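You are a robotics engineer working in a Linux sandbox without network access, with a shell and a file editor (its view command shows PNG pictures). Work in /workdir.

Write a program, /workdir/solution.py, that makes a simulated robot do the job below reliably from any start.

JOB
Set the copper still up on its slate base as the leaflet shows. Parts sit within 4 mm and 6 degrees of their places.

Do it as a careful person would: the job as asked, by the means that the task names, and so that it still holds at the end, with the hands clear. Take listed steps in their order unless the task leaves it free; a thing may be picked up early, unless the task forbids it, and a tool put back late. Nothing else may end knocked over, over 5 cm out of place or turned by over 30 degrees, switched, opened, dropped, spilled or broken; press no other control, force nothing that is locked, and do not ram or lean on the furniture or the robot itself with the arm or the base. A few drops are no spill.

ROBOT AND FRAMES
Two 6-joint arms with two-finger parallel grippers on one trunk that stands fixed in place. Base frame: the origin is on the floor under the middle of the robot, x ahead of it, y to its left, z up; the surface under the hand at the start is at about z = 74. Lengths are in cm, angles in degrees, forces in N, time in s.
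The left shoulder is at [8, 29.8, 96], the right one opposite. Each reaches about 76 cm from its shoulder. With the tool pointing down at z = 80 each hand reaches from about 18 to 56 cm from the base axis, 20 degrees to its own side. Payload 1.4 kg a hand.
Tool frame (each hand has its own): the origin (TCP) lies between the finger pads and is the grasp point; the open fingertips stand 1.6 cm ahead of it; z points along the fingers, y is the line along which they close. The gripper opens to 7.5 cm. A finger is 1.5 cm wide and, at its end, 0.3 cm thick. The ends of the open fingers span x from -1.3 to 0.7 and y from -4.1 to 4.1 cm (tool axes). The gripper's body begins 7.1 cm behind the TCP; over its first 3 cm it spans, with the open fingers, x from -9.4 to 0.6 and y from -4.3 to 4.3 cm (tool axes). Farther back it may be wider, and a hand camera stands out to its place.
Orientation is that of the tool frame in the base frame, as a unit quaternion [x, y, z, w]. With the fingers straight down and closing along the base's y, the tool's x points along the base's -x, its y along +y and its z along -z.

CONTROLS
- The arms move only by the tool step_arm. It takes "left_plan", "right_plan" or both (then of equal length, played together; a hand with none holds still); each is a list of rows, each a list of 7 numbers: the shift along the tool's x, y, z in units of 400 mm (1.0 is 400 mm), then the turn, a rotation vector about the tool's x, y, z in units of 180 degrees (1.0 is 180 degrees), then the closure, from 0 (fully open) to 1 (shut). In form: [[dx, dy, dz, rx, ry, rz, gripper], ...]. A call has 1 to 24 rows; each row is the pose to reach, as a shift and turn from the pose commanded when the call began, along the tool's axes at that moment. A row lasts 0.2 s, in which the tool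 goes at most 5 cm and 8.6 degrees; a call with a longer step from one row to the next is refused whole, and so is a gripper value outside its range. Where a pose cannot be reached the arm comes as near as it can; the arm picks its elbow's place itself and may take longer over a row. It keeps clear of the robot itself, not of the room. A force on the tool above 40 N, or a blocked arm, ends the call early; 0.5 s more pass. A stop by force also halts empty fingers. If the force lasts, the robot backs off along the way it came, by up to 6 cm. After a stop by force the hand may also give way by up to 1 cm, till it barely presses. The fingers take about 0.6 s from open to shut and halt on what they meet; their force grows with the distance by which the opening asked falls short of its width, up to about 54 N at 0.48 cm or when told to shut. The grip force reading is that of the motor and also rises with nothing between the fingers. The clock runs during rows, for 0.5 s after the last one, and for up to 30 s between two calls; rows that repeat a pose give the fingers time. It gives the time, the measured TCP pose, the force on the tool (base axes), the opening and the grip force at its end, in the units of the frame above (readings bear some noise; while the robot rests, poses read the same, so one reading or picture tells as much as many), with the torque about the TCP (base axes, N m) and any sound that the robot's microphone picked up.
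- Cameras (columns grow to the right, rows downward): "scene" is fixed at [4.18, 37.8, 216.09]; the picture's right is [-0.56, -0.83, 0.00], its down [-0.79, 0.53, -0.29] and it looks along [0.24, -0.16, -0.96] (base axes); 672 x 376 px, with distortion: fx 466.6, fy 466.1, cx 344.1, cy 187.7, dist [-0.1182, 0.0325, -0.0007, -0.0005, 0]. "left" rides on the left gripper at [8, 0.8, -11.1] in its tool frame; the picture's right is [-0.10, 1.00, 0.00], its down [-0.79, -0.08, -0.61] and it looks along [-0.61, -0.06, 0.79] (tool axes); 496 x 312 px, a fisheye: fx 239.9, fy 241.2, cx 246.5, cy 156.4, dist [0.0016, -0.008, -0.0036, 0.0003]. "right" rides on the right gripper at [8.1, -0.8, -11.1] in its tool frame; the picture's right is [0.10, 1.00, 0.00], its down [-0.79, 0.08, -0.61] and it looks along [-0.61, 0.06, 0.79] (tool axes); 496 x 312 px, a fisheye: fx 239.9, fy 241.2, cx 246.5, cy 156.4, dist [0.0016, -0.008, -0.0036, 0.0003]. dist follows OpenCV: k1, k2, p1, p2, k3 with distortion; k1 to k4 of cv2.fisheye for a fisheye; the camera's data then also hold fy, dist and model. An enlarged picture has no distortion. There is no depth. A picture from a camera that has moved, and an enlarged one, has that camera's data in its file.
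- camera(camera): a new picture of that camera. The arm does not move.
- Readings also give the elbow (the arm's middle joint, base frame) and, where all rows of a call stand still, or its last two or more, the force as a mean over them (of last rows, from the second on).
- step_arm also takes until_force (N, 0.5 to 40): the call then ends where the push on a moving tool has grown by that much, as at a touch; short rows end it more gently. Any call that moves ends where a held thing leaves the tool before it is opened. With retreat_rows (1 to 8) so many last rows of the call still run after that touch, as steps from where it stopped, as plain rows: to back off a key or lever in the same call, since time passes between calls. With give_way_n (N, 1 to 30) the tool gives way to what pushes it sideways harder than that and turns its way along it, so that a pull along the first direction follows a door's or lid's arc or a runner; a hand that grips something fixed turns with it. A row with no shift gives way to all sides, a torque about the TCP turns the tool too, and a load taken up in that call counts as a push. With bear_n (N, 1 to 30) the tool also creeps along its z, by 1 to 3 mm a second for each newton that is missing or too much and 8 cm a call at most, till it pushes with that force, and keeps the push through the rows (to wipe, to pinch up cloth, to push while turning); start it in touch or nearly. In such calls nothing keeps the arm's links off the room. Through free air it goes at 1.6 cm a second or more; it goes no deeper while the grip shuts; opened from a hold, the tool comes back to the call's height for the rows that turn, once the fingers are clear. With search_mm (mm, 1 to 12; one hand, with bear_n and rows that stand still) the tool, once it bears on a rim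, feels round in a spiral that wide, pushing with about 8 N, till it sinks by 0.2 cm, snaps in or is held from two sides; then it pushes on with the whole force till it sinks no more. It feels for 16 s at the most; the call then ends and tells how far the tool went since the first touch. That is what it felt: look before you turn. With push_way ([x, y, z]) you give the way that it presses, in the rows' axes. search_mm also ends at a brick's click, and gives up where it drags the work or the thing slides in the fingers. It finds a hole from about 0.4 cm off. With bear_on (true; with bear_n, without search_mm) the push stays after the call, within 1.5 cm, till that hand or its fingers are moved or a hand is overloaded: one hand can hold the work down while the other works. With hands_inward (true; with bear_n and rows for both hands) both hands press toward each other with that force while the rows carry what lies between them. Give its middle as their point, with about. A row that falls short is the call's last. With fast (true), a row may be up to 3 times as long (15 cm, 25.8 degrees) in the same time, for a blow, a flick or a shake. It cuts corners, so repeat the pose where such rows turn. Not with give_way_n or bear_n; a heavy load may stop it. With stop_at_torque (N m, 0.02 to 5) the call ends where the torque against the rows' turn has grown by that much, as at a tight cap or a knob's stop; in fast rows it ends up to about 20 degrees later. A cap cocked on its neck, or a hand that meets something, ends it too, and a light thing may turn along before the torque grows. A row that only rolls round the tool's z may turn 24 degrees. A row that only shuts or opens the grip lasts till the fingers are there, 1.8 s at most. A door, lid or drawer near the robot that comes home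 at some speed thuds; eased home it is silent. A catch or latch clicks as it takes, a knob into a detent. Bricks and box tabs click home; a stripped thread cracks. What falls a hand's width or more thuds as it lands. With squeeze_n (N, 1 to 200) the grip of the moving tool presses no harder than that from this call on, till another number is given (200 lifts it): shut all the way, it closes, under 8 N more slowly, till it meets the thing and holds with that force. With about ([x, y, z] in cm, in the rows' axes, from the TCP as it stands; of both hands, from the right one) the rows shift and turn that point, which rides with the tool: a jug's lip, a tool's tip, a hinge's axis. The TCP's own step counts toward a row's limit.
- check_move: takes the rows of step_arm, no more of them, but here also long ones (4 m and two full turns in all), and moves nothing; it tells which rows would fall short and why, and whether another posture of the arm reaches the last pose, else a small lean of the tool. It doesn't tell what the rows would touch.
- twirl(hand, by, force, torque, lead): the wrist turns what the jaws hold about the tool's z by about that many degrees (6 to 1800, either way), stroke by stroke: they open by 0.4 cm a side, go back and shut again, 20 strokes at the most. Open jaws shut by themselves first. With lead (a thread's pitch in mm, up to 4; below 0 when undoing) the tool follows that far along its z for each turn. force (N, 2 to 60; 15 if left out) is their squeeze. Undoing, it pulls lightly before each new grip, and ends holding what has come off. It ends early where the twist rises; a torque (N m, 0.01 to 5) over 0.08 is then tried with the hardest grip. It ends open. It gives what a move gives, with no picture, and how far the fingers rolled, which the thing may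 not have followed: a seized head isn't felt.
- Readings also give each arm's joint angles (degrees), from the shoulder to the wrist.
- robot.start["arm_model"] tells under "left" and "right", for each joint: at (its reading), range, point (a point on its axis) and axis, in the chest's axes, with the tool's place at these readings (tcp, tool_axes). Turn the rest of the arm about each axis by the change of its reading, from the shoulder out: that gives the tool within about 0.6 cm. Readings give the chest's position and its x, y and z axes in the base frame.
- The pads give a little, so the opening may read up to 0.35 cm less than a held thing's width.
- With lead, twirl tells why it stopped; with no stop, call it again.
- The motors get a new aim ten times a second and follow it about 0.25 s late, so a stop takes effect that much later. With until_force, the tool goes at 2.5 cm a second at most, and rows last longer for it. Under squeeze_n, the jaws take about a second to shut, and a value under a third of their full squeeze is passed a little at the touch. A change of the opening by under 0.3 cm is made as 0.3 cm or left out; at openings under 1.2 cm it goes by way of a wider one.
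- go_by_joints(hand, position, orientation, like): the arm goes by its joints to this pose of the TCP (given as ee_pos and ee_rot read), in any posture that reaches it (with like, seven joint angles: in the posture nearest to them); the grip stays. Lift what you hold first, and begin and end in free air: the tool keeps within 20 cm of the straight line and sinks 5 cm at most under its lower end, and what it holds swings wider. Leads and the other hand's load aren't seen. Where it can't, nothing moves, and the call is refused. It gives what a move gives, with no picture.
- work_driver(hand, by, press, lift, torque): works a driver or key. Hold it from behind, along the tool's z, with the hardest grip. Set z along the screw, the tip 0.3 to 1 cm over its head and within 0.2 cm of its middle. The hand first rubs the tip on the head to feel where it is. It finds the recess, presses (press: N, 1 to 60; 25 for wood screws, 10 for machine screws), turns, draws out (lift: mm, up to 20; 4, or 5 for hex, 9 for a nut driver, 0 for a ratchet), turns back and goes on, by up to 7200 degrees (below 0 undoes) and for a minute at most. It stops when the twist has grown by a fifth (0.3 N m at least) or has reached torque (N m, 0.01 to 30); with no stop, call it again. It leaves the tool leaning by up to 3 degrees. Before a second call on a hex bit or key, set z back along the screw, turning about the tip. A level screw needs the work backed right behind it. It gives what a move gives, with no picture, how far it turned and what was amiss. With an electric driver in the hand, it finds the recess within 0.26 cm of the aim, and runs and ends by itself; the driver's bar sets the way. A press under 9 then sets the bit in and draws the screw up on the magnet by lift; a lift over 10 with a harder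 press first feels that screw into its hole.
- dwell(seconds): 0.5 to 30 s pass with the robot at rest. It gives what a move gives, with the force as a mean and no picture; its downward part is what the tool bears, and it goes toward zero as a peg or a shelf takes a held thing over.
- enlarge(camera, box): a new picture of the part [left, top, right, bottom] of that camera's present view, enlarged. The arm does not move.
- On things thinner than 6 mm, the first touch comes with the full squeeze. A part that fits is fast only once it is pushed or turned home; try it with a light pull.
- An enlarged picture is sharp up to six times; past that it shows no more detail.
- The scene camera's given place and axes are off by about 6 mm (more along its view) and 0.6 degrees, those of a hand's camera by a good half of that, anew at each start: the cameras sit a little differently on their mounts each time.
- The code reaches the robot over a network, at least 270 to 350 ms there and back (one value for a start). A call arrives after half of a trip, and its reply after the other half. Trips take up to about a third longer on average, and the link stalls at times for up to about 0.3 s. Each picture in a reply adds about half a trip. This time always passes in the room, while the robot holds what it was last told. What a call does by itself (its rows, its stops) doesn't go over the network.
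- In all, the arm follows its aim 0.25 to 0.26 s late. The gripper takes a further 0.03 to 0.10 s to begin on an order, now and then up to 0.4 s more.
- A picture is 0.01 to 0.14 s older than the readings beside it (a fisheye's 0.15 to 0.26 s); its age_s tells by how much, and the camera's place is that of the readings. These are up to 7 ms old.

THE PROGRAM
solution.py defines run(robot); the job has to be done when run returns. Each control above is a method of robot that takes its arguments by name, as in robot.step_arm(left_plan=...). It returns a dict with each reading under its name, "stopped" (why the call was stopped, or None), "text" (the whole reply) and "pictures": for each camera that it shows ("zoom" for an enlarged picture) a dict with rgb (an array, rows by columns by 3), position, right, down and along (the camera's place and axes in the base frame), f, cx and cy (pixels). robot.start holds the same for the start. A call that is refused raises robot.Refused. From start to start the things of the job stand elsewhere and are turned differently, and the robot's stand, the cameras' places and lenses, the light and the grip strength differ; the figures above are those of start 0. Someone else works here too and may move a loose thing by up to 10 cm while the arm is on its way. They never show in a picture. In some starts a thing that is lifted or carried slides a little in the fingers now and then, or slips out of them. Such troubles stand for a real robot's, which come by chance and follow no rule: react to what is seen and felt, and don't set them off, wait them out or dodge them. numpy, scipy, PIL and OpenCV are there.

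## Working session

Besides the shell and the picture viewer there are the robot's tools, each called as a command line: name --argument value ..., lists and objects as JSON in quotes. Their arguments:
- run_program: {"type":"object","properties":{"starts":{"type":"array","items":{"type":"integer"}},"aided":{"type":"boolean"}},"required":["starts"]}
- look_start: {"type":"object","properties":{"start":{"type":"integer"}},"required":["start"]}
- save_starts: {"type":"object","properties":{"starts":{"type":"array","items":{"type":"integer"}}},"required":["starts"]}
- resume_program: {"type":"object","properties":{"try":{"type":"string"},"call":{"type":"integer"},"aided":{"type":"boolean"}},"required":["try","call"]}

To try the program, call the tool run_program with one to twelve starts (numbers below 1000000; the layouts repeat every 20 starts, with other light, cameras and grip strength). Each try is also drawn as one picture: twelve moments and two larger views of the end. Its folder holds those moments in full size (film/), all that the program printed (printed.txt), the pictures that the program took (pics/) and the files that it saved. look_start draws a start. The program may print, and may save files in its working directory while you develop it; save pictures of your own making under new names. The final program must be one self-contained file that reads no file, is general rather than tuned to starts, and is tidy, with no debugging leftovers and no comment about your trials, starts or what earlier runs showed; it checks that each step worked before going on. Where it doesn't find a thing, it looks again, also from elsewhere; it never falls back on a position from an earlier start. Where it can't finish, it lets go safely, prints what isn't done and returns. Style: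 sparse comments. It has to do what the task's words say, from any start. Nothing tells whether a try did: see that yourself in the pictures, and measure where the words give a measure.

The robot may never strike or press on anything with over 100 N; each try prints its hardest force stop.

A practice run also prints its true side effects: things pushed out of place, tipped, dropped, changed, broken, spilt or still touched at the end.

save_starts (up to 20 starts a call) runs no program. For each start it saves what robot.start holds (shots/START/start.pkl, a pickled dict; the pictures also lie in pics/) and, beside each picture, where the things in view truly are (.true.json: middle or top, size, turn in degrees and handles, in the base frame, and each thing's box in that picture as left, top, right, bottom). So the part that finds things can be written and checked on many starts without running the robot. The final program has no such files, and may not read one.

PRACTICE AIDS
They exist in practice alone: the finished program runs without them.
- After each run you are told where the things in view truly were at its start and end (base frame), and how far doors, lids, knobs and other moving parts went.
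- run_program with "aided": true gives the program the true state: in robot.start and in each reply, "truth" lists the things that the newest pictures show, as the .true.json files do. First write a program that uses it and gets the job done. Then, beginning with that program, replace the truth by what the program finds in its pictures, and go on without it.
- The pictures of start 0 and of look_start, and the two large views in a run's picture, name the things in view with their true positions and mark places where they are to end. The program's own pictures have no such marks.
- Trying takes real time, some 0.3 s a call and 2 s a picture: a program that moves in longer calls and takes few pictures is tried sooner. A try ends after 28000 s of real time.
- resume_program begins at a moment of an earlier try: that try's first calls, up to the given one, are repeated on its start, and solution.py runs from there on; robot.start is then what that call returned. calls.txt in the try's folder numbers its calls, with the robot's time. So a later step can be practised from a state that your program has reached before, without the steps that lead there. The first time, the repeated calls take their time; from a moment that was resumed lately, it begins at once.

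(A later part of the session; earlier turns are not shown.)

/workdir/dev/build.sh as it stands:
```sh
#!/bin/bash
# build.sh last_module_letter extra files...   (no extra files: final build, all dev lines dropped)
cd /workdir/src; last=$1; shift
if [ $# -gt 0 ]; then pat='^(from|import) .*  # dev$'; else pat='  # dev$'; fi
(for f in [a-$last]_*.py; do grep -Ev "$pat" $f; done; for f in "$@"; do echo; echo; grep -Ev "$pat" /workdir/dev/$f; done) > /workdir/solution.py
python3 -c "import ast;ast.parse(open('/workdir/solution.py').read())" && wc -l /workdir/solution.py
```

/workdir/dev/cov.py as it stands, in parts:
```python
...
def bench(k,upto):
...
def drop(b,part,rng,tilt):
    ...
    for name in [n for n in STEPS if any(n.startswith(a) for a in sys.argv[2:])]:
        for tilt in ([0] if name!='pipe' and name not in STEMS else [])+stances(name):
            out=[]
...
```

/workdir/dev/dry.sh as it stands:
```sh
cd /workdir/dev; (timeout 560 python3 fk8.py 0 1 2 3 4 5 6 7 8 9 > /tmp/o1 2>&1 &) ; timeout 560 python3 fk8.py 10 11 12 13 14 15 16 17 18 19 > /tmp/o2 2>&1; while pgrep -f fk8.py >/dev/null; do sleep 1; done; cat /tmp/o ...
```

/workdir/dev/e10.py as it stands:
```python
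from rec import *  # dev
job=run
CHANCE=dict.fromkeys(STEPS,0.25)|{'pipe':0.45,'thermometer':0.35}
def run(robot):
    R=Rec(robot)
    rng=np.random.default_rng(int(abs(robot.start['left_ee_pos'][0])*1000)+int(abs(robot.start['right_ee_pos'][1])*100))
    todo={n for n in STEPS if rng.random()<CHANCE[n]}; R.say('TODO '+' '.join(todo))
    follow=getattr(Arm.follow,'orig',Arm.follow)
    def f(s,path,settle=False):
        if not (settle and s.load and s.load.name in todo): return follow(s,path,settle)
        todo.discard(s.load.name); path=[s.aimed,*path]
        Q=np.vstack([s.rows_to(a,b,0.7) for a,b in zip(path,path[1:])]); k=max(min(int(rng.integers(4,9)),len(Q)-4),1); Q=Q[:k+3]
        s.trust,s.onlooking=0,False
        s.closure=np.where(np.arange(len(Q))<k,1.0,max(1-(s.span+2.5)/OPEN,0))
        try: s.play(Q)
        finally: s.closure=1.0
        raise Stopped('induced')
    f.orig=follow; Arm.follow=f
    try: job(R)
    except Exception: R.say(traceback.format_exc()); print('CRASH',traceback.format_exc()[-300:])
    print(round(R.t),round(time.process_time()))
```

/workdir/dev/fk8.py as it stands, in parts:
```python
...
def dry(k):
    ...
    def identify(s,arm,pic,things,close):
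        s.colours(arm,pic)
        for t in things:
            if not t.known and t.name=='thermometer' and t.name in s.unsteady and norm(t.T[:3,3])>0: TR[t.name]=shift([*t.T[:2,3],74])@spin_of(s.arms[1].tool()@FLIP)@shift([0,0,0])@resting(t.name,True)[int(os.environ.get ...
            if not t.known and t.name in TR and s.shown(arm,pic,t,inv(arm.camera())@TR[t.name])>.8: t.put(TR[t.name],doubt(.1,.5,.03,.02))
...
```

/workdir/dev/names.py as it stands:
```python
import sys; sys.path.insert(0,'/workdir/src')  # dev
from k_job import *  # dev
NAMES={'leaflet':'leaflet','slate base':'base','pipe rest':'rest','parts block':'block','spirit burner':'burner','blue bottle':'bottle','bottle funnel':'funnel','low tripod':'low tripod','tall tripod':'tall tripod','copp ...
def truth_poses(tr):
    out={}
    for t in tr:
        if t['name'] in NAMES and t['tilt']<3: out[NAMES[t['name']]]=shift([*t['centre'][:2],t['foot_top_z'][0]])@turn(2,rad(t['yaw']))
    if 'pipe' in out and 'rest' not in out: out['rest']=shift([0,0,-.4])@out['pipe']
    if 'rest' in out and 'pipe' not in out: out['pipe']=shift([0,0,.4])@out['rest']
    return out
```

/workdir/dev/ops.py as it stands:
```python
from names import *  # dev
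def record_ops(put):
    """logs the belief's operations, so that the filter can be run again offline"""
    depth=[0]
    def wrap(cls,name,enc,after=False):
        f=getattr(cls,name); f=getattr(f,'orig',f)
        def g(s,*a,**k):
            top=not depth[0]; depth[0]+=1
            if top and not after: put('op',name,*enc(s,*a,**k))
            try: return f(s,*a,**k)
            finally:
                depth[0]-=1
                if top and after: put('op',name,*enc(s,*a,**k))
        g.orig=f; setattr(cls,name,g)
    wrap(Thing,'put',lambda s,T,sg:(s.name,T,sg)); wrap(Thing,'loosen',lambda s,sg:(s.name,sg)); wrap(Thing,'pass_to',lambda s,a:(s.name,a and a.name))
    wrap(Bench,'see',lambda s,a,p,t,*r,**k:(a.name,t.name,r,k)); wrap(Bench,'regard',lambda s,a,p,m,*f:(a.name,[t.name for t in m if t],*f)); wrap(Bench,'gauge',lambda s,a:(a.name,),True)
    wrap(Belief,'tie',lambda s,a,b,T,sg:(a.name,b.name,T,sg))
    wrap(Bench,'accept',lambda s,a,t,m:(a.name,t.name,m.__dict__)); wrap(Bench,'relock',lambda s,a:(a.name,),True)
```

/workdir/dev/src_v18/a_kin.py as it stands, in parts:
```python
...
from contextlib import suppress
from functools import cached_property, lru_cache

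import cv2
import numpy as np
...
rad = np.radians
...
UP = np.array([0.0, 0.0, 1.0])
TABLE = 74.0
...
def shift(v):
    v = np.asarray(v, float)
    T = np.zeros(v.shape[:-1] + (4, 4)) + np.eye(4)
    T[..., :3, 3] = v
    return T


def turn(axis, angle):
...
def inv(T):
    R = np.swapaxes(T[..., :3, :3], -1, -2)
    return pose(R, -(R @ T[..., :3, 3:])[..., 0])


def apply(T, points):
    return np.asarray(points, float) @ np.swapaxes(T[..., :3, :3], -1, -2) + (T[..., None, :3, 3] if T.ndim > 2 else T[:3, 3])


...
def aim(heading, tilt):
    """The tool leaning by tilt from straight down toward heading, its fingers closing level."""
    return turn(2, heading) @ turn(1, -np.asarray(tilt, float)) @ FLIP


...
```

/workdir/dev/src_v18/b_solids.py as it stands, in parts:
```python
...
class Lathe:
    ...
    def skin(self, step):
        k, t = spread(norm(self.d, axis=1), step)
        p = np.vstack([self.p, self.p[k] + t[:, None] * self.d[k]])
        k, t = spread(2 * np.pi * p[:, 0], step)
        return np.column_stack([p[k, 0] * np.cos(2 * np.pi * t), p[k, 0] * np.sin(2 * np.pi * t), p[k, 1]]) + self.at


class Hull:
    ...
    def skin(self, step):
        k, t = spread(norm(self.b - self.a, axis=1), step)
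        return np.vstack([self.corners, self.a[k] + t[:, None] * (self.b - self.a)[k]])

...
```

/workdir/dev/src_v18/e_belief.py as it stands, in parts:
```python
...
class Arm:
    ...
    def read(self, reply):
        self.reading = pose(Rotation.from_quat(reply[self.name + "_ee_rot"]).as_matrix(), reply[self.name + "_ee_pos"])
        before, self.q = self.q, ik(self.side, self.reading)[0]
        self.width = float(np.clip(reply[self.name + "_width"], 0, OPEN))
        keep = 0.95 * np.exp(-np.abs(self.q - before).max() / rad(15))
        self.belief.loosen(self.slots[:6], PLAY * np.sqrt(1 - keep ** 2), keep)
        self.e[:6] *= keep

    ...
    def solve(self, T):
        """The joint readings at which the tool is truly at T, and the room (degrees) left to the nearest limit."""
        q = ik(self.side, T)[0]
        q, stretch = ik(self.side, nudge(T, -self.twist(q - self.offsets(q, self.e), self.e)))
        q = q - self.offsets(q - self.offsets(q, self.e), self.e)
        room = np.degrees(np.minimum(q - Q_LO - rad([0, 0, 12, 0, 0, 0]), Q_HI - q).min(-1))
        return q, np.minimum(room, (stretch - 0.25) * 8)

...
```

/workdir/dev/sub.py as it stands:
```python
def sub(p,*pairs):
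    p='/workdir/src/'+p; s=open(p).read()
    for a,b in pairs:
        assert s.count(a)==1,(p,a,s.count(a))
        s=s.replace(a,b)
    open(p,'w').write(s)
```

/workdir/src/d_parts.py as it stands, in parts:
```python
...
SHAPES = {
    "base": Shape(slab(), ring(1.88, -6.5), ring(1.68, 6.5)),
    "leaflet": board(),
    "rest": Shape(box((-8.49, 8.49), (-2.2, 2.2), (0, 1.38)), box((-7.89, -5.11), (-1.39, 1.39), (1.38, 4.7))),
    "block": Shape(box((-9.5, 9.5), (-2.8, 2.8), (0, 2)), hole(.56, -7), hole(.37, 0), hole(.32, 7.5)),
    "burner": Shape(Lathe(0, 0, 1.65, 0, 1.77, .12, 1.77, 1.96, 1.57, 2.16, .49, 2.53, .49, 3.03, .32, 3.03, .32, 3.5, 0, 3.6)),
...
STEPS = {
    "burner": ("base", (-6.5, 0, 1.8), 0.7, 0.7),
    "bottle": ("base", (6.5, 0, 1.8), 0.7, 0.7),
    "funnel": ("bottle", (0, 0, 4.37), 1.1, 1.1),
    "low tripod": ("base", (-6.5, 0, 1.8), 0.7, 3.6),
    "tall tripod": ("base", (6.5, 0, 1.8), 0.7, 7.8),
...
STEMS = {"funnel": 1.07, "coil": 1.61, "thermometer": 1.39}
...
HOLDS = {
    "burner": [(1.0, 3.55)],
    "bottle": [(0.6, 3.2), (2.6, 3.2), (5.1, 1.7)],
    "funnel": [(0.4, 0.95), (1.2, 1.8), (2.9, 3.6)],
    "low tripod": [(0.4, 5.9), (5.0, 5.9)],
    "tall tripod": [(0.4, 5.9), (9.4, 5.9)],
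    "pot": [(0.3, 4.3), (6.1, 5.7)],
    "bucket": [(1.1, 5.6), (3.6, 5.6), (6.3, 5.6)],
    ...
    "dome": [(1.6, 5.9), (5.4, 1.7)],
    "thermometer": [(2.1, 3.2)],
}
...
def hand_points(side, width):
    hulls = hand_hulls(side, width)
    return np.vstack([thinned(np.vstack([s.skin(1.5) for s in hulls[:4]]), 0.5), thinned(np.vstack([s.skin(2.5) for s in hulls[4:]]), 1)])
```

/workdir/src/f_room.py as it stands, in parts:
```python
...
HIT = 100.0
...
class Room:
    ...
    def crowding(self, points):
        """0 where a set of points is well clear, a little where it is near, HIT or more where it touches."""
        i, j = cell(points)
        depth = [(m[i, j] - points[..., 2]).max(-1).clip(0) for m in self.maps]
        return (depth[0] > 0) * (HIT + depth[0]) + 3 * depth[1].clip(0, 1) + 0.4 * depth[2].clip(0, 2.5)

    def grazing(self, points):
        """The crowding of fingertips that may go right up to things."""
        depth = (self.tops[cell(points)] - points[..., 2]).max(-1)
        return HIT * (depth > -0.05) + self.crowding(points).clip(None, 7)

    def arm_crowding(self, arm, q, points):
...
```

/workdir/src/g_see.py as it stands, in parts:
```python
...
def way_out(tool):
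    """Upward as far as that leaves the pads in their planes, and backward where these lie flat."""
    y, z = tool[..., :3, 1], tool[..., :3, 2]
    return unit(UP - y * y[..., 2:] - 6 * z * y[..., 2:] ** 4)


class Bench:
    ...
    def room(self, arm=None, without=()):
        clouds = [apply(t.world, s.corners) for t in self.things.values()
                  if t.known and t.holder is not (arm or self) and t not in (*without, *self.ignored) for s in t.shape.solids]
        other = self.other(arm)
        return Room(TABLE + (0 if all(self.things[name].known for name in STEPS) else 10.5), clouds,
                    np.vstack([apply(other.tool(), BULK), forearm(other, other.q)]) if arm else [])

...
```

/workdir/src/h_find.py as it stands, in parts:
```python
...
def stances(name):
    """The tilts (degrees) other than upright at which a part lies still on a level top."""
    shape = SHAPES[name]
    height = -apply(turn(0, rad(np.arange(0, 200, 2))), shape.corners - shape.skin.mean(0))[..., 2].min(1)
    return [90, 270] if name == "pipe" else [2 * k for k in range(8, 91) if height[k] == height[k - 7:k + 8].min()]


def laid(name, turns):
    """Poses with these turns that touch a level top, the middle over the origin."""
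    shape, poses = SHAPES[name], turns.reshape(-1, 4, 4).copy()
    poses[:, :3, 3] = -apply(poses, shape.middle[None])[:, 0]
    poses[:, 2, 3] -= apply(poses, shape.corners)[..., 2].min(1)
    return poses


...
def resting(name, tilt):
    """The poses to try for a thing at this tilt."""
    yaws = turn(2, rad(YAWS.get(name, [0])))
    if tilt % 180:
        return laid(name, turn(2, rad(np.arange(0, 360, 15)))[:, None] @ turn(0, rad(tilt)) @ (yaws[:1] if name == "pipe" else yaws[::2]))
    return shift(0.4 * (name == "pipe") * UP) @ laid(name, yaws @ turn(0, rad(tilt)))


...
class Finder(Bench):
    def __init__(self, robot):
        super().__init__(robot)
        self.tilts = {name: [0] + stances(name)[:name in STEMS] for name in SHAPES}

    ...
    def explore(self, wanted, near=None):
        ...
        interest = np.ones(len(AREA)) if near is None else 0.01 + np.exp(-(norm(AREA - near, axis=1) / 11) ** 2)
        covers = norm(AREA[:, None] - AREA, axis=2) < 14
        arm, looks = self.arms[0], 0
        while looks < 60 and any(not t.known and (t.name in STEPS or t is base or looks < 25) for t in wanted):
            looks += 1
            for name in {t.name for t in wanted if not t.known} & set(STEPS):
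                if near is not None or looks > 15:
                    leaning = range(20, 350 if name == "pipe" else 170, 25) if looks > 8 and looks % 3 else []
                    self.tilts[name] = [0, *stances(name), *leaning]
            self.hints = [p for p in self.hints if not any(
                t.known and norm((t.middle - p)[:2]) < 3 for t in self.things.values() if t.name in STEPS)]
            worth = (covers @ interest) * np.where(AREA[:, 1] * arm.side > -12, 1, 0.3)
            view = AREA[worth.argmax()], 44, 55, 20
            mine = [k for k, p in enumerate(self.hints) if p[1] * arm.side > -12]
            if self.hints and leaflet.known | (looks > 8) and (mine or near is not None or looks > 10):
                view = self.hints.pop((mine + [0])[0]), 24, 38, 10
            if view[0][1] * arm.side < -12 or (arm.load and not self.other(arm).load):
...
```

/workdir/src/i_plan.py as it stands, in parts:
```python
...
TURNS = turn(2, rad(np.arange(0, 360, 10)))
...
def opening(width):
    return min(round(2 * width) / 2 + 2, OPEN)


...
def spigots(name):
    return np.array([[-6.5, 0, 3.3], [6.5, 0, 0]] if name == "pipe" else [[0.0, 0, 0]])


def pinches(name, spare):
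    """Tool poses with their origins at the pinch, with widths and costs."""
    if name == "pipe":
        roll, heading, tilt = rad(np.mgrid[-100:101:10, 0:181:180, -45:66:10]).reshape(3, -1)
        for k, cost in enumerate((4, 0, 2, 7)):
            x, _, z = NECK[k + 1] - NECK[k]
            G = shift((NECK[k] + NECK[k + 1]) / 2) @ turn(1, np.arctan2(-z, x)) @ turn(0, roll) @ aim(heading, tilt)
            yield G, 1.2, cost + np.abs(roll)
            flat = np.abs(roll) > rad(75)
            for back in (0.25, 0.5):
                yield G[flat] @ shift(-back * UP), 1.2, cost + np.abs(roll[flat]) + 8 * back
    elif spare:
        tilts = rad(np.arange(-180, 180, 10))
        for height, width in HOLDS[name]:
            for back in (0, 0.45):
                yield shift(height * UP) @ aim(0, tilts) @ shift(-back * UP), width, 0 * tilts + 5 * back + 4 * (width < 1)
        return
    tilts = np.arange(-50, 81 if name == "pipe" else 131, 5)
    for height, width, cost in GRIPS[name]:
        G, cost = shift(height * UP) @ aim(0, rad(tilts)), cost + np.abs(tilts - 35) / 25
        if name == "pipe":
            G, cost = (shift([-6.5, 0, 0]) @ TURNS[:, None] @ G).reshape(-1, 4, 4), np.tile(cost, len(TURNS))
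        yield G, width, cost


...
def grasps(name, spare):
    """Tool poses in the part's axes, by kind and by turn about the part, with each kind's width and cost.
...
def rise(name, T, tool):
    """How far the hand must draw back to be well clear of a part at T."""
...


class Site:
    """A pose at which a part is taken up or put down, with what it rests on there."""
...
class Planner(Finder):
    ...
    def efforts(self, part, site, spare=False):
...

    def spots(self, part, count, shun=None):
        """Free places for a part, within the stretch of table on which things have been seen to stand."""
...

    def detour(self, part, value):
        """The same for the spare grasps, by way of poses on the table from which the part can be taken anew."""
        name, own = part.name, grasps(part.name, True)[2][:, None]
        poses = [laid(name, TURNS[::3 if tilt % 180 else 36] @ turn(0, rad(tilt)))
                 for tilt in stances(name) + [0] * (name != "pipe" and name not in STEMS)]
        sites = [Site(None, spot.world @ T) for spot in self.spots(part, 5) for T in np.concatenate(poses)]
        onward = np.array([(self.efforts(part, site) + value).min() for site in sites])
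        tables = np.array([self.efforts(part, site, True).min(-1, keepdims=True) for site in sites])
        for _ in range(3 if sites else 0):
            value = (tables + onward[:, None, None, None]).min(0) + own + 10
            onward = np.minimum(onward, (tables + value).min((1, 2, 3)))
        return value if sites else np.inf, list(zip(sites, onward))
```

```bash
cd /workdir/dev; python3 - <<'E'
from sub import sub
sub('d_parts.py',('"pot": [(0.3, 4.3), (6.1, 5.7)]','"pot": [(0.05, 4.3), (6.1, 5.7)]'),
('''    "thermometer": [(2.1, 3.2)],''','''    "pipe": [(0.45, 0.95), (1.25, 1.7)],
    "thermometer": [(2.1, 3.2)],'''))
sub('h_find.py',
('''    """The tilts (degrees) other than upright at which a part lies still on a level top."""
    shape = SHAPES[name]
    height = -apply(turn(0, rad(np.arange(0, 200, 2))), shape.corners - shape.skin.mean(0))[..., 2].min(1)
    return [90, 270] if name == "pipe" else [2 * k for k in range(8, 91) if height[k] == height[k - 7:k + 8].min()]
''','''    """The tilts (degrees) at which a part lies still on a level top, each with the greatest from which it surely falls back."""
    if name == "pipe":
        return {90: 90, 270: 270}
    shape = SHAPES[name]
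    height = -apply(turn(0, rad(np.arange(0, 200, 2))), shape.corners - shape.skin.mean(0))[..., 2].min(1)
    return {2 * k: 2 * k + max(2 * np.argmin(np.diff(height[k:]) > 0) - 14, 0) for k in range(91 if name in STEPS else 0)
            if height[k] == height[max(k - 7, 0):k + 8].min() and (k or name not in STEMS)}
'''),
('''{name: [0] + stances(name)[:name in STEMS] for name in SHAPES}''','''{name: {0, min(stances(name))} if name in STEMS else {0} for name in SHAPES}'''),
('''self.tilts[name] = [0, *stances(name), *leaning]''','''self.tilts[name] = {0, *stances(name), *leaning}'''))
sub('i_plan.py',
('''    elif spare:
        tilts = rad(np.arange(-180, 180, 10))
        for height, width in HOLDS[name]:
            for back in (0, 0.45):
                yield shift(height * UP) @ aim(0, tilts) @ shift(-back * UP), width, 0 * tilts + 5 * back + 4 * (width < 1)
        return
''','''    if spare:
        headings = rad([-20, 0, 20, 160, 180, 200] if name == "pipe" else [0])
        G = aim(headings[:, None], rad(np.arange(-180, 180, 10))).reshape(-1, 4, 4)
        for spigot, (height, width), back in product(spigots(name), HOLDS[name], (0, 0.45)):
            yield shift(spigot + height * UP) @ G @ shift(-back * UP), width, np.full(len(G), 5 * back + 4 * (width < 1))
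        return
'''),
('''        poses = [laid(name, TURNS[::3 if tilt % 180 else 36] @ turn(0, rad(tilt)))
                 for tilt in stances(name) + [0] * (name != "pipe" and name not in STEMS)]
        sites = [Site(None, spot.world @ T) for spot in self.spots(part, 5) for T in np.concatenate(poses)]
        onward = np.array([(self.efforts(part, site) + value).min() for site in sites])
        tables = np.array([self.efforts(part, site, True).min(-1, keepdims=True) for site in sites])
        for _ in range(3 if sites else 0):
            value = (tables + onward[:, None, None, None]).min(0) + own + 10
            onward = np.minimum(onward, (tables + value).min((1, 2, 3)))
        return value if sites else np.inf, list(zip(sites, onward))
''','''        sites, ends = [], []
        for spot, (tilt, most) in product(self.spots(part, 5), stances(name).items()):
            for k, yaw in enumerate(TURNS[::3]):
                if tilt % 180 or not k:
                    end = len(sites)
                    sites.append(Site(None, spot.world @ laid(name, yaw @ turn(0, rad(tilt)))[0]))
                    ends.append(end)
                if most > tilt and (name in STEMS or name == "steam plate" or name == "pot"):
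                    sites.append(Site(None, spot.world @ laid(name, yaw @ turn(0, rad(most)))[0]))
                    ends.append(end)
        if not sites:
            return np.inf, []
        topple = 8 * (np.arange(len(sites)) != ends)
        onward = np.array([np.inf if t else (self.efforts(part, site) + value).min() for site, t in zip(sites, topple)])
        tables = np.array([self.efforts(part, site, True).min(-1, keepdims=True) for site in sites])
        for _ in range(3):
            value = (tables + (onward[ends] + topple)[:, None, None, None]).min(0) + own + 10
            onward = np.minimum(onward, (tables + value).min((1, 2, 3)))
        return value, list(zip(sites, onward[ends] + topple))
'''))
sub('a_kin.py',('from functools import cached_property, lru_cache\n','from functools import cached_property, lru_cache\nfrom itertools import product\n'))
s=open('cov.py').read().replace("([0] if name!='pipe' and name not in STEMS else [])+stances(name)","[t for t in stances(name) if t or os.environ.get('Z')]"); open('cov.py','w').write(s)
from names import *
for n in STEPS: print(n,{k:int(v) for k,v in stances(n).items()},end='; ')
E
export OMP_NUM_THREADS=1 OPENBLAS_NUM_THREADS=1; (timeout 570 python3 cov.py 12 funnel pot steam > /tmp/c1 2>&1 &); timeout 570 python3 cov.py 12 pipe therm > /tmp/c2 2>&1; while pgrep -f cov.py >/dev/null; do sleep 1; done; cat /tmp/c1 /tmp/c2
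```

```text
burner {0: 44, 90: 98, 132: 166}; bottle {0: 18, 90: 150, 180: 182}; funnel {60: 112, 180: 180}; low tripod {0: 30, 90: 112, 180: 180}; tall tripod {0: 16, 90: 132, 180: 180}; pot {0: 54, 112: 128, 180: 180}; bucket {0: 20, 90: 130, 180: 180}; steam plate {0: 66, 128: 152, 180: 180}; coil {90: 156, 180: 180}; column {0: 26, 90: 122, 180: 180}; basket {0: 52, 90: 96, 128: 156, 180: 180}; dome {0: 34, 122: 152, 180: 180}; pipe {90: 90, 270: 270}; thermometer {46: 58, 90: 96, 180: 180}; funnel 60 D3 D2 D4 D5 D5 D1 S16 S23 D3 D8 D5 D9
funnel 180 S22 S25 S23 S24 S24 S21 S22 S22 NOHOLD@8(65,2) S22 S21 S21
pot 112 D6 D3 S13 D3 D4 S13 S16 S16 S16 D9 S16 S13
pot 180 S16 S17 S17 NOHOLD@3(67,49) S16 S15 S16 NOHOLD@7(60,19) S15 S19 S16 S16
steam plate 128 S30 S20 S41 S21 S22 S20 S31 S32 S20 S20 S22 S25
steam plate 180 S31 S35 S31 S32 S31 S31 S31 S35 S31 S32 S31 S31
pipe 90 D4 D26 D10 D6 D31 D8 D16 NOHOLD@7(41,2) D8 NOWAY120@9(44,2) D8 NOWAY120@11(43,5)
pipe 270 S69 D31 D9 D3 D25 D7 D13 D8 D14 D3 D10 D8
thermometer 46 D3 D6 D5 D3 D4 D12 NOHOLD@6(69,-6) D6 D5 D12 D3 D7
thermometer 90 D22 D10 D5 D3 D11 D6 D22 D3 NOHOLD@8(72,1) D3 D11 D3
thermometer 180 S31 NOHOLD@1(66,-1) S33 S32 NOHOLD@4(65,-2) S31 S31 NOHOLD@7(65,-7) S24 NOHOLD@9(59,3) S32 S31
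```

```bash
cd /workdir/dev; cat > why.py <<'E'
from cov import *
def why(name,tilt,i):
    rng=np.random.default_rng(i*1000+tilt); k=int(rng.integers(20)); b=bench(k,name); part=b.things[name]; part.T=drop(b,part,rng,tilt); base=b.things['base']
    print(name,tilt,i,'layout',k,'base',base.T[:2,3].round(),np.degrees(np.arctan2(base.T[1,0],base.T[0,0])).round(),'in base',apply(inv(base.T)@part.T,np.vstack([spigots(name),part.shape.middle])).round(1).tolist())
    G,width,own=grasps(name,True); tools=(part.T@G).reshape(-1,4,4); W=np.repeat(width,G.shape[1]); room=b.room(None,(part,))
    for arm in b.arms:
        for w in np.unique(W):
            T=tools[W==w]; pts=hand_points(arm.side,opening(w)); T=T[apply(T,pts)[...,2].min(1)>TABLE]; n0=len(T)
            if not n0: continue
            q,r=arm.solve(T); T,q=T[r>3],q[r>3]
            if not len(T): continue
            tips=pts[:,2]>-1.2; a=room.grazing(apply(T,pts[tips]))<HIT; c=room.crowding(apply(T,pts[~tips]))<HIT; d=room.arm_crowding(arm,q,pts[~tips])<HIT
            out=shift(rise(name,part.T,T)[:,None]*way_out(T))@T; e=room.arm_crowding(arm,arm.solve(out)[0],pts)<HIT
            print('  ',arm.name,w,n0,'reach',len(T),'tips',a.sum(),'hand',c.sum(),'arm',d.sum(),'both',(a&d).sum(),'out',(a&d&e).sum())
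for a in (('pipe',90,7),('pipe',90,9),('pipe',90,11),('thermometer',46,6),('thermometer',180,1),('thermometer',180,9),('funnel',180,8)): why(*a)
E
python3 why.py
```

```text
pipe 90 7 layout 9 base [43. -1.] -81.0 in base [[-0.7, -8.2, 2.6], [-2.7, 5.0, 2.6], [0.2, -1.8, 2.6]]
   left 0.95 7 reach 2 tips 0 hand 0 arm 0 both 0 out 0
   left 1.2 825 reach 212 tips 38 hand 1 arm 1 both 0 out 0
   left 1.7 11 reach 5 tips 0 hand 0 arm 0 both 0 out 0
   right 1.2 825 reach 296 tips 45 hand 1 arm 1 both 0 out 0
   right 1.7 11 reach 3 tips 0 hand 0 arm 0 both 0 out 0
pipe 90 9 layout 9 base [43. -1.] -81.0 in base [[-1.7, -5.4, 2.6], [-1.4, 8.0, 2.6], [0.3, 0.8, 2.6]]
   left 0.95 7 reach 2 tips 0 hand 0 arm 0 both 0 out 0
   left 1.2 825 reach 154 tips 21 hand 0 arm 0 both 0 out 0
   left 1.7 11 reach 5 tips 0 hand 0 arm 0 both 0 out 0
   right 1.2 825 reach 284 tips 47 hand 2 arm 2 both 1 out 1
   right 1.7 11 reach 3 tips 0 hand 0 arm 0 both 0 out 0
pipe 90 11 layout 9 base [43. -1.] -81.0 in base [[-10.8, -5.1, 2.6], [0.2, 2.5, 2.6], [-4.6, -3.1, 2.6]]
   left 1.2 825 reach 289 tips 46 hand 35 arm 35 both 21 out 16
   left 1.7 11 reach 1 tips 0 hand 1 arm 1 both 0 out 0
   right 1.2 825 reach 594 tips 60 hand 47 arm 47 both 18 out 16
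   right 1.7 11 reach 2 tips 0 hand 0 arm 0 both 0 out 0
thermometer 46 6 layout 17 base [50.  8.] 94.0 in base [[-15.0, -17.2, 0.1], [-16.0, -17.2, 1.0]]
thermometer 180 1 layout 7 base [53.  3.] -71.0 in base [[7.8, 11.3, 2.7], [7.8, 11.3, 1.4]]
thermometer 180 9 layout 17 base [50.  8.] 94.0 in base [[-5.9, -8.2, 2.7], [-5.9, -8.2, 1.4]]
   left 3.2 252 reach 3 tips 0 hand 0 arm 0 both 0 out 0
funnel 180 8 layout 12 base [53. 18.] -85.0 in base [[17.8, 10.5, 3.3], [17.8, 10.5, 1.6]]
   left 0.95 864 reach 43 tips 15 hand 0 arm 0 both 0 out 0
   left 1.8 612 reach 12 tips 0 hand 0 arm 0 both 0 out 0
   right 0.95 864 reach 32 tips 12 hand 0 arm 0 both 0 out 0
   right 1.8 612 reach 7 tips 3 hand 0 arm 0 both 0 out 0
```

```bash
cd /workdir/dev; python3 - <<'E'
from sub import sub
s=open('../src/i_plan.py').read()
a=s.index('    def detour(')
s=s[:a]+'''    def detour(self, part, value):
        """The same for the spare grasps, by way of poses on the table. A part may be let go to topple into one."""
        name, own = part.name, grasps(part.name, True)[2][:, None]
        pairs = [[Site(None, spot.world @ laid(name, yaw @ turn(0, rad(tilt)))[0]) for tilt in tilts]
                 for spot, yaw, tilts in product(self.spots(part, 5), TURNS[::3], stances(name).items())]
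        if not pairs:
            return np.inf, []
        onward = np.array([(self.efforts(part, still) + value).min() for still, _ in pairs])
        tables = np.array([[self.efforts(part, site, True).min(-1, keepdims=True) for site in pair] for pair in pairs])
        for _ in range(3):
            costs = onward[:, None] + [0, 3 * part.shape.radius]
            value = (tables + costs[..., None, None, None]).min((0, 1)) + own + 10
            onward = np.minimum(onward, (tables[:, 0] + value).min((1, 2, 3)))
        return value, list(zip(sum(pairs, []), costs.ravel()))
'''
open('../src/i_plan.py','w').write(s)
s=open('fk8.py').read().replace("t.name in s.unsteady and norm","norm").replace("resting(t.name,True)","resting(t.name,46)"); open('fk8.py','w').write(s)
E
export OMP_NUM_THREADS=1 OPENBLAS_NUM_THREADS=1; T=1 python3 cov.py 2 funnel steam; bash dry.sh
```

```text
funnel 60 D3 D2
funnel 180 S21/11s S25/13s
steam plate 128 S30/17s S21/14s
steam plate 180 S31/13s S36/12s
0coilL  pipeR [1 144 40] thermR
1coilR  pipeL [1 124 33] thermL
2coilR  pipeL [1 94 32] thermR
3coilR  pipeR [1 102 31] thermR
4coilL  pipeL [1 83 31] thermR thermL
5coilR  pipeL [1 138 32] thermL
6baseR pull 1.5 pull -0.0  low tL low tR tall R potL potR buckeR steamL steamR coilR  pipeR [1 127 33] thermL thermR
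7coilR  pipeL [1 93 33] thermR
8baseR pull 7.5 pull -0.0   coilR  pipeL [1 77 34] thermL
9coilR  pipeL [1 110 32] thermR
10coilR  pipeR [1 120 33] thermR thermL
11coilR  pipeL [1 77 35] thermL
12burneL bottlL blocker bucket buckeR funneR  coilL  pipeL [1 105 33] thermL
13coilR  pipeL [1 62 36] thermR
14steamR coilR  pipeL pipeR [1 109 34] thermR
15baseL pull 3.0 pull -0.0   coilR  pipeL [1 91 30] thermL
16coilR  pipeR [1 75 34] thermR thermL
17coilL  pipeL [1 30 32] thermR thermL
18coilL  pipeR [1 113 32] thermL
19coilR  pipeL [1 111 32] thermR thermL
```

```bash
cd /workdir/dev; ./build.sh k names.py ops.py rec.py e10.py
```

```text
2158 /workdir/solution.py
```

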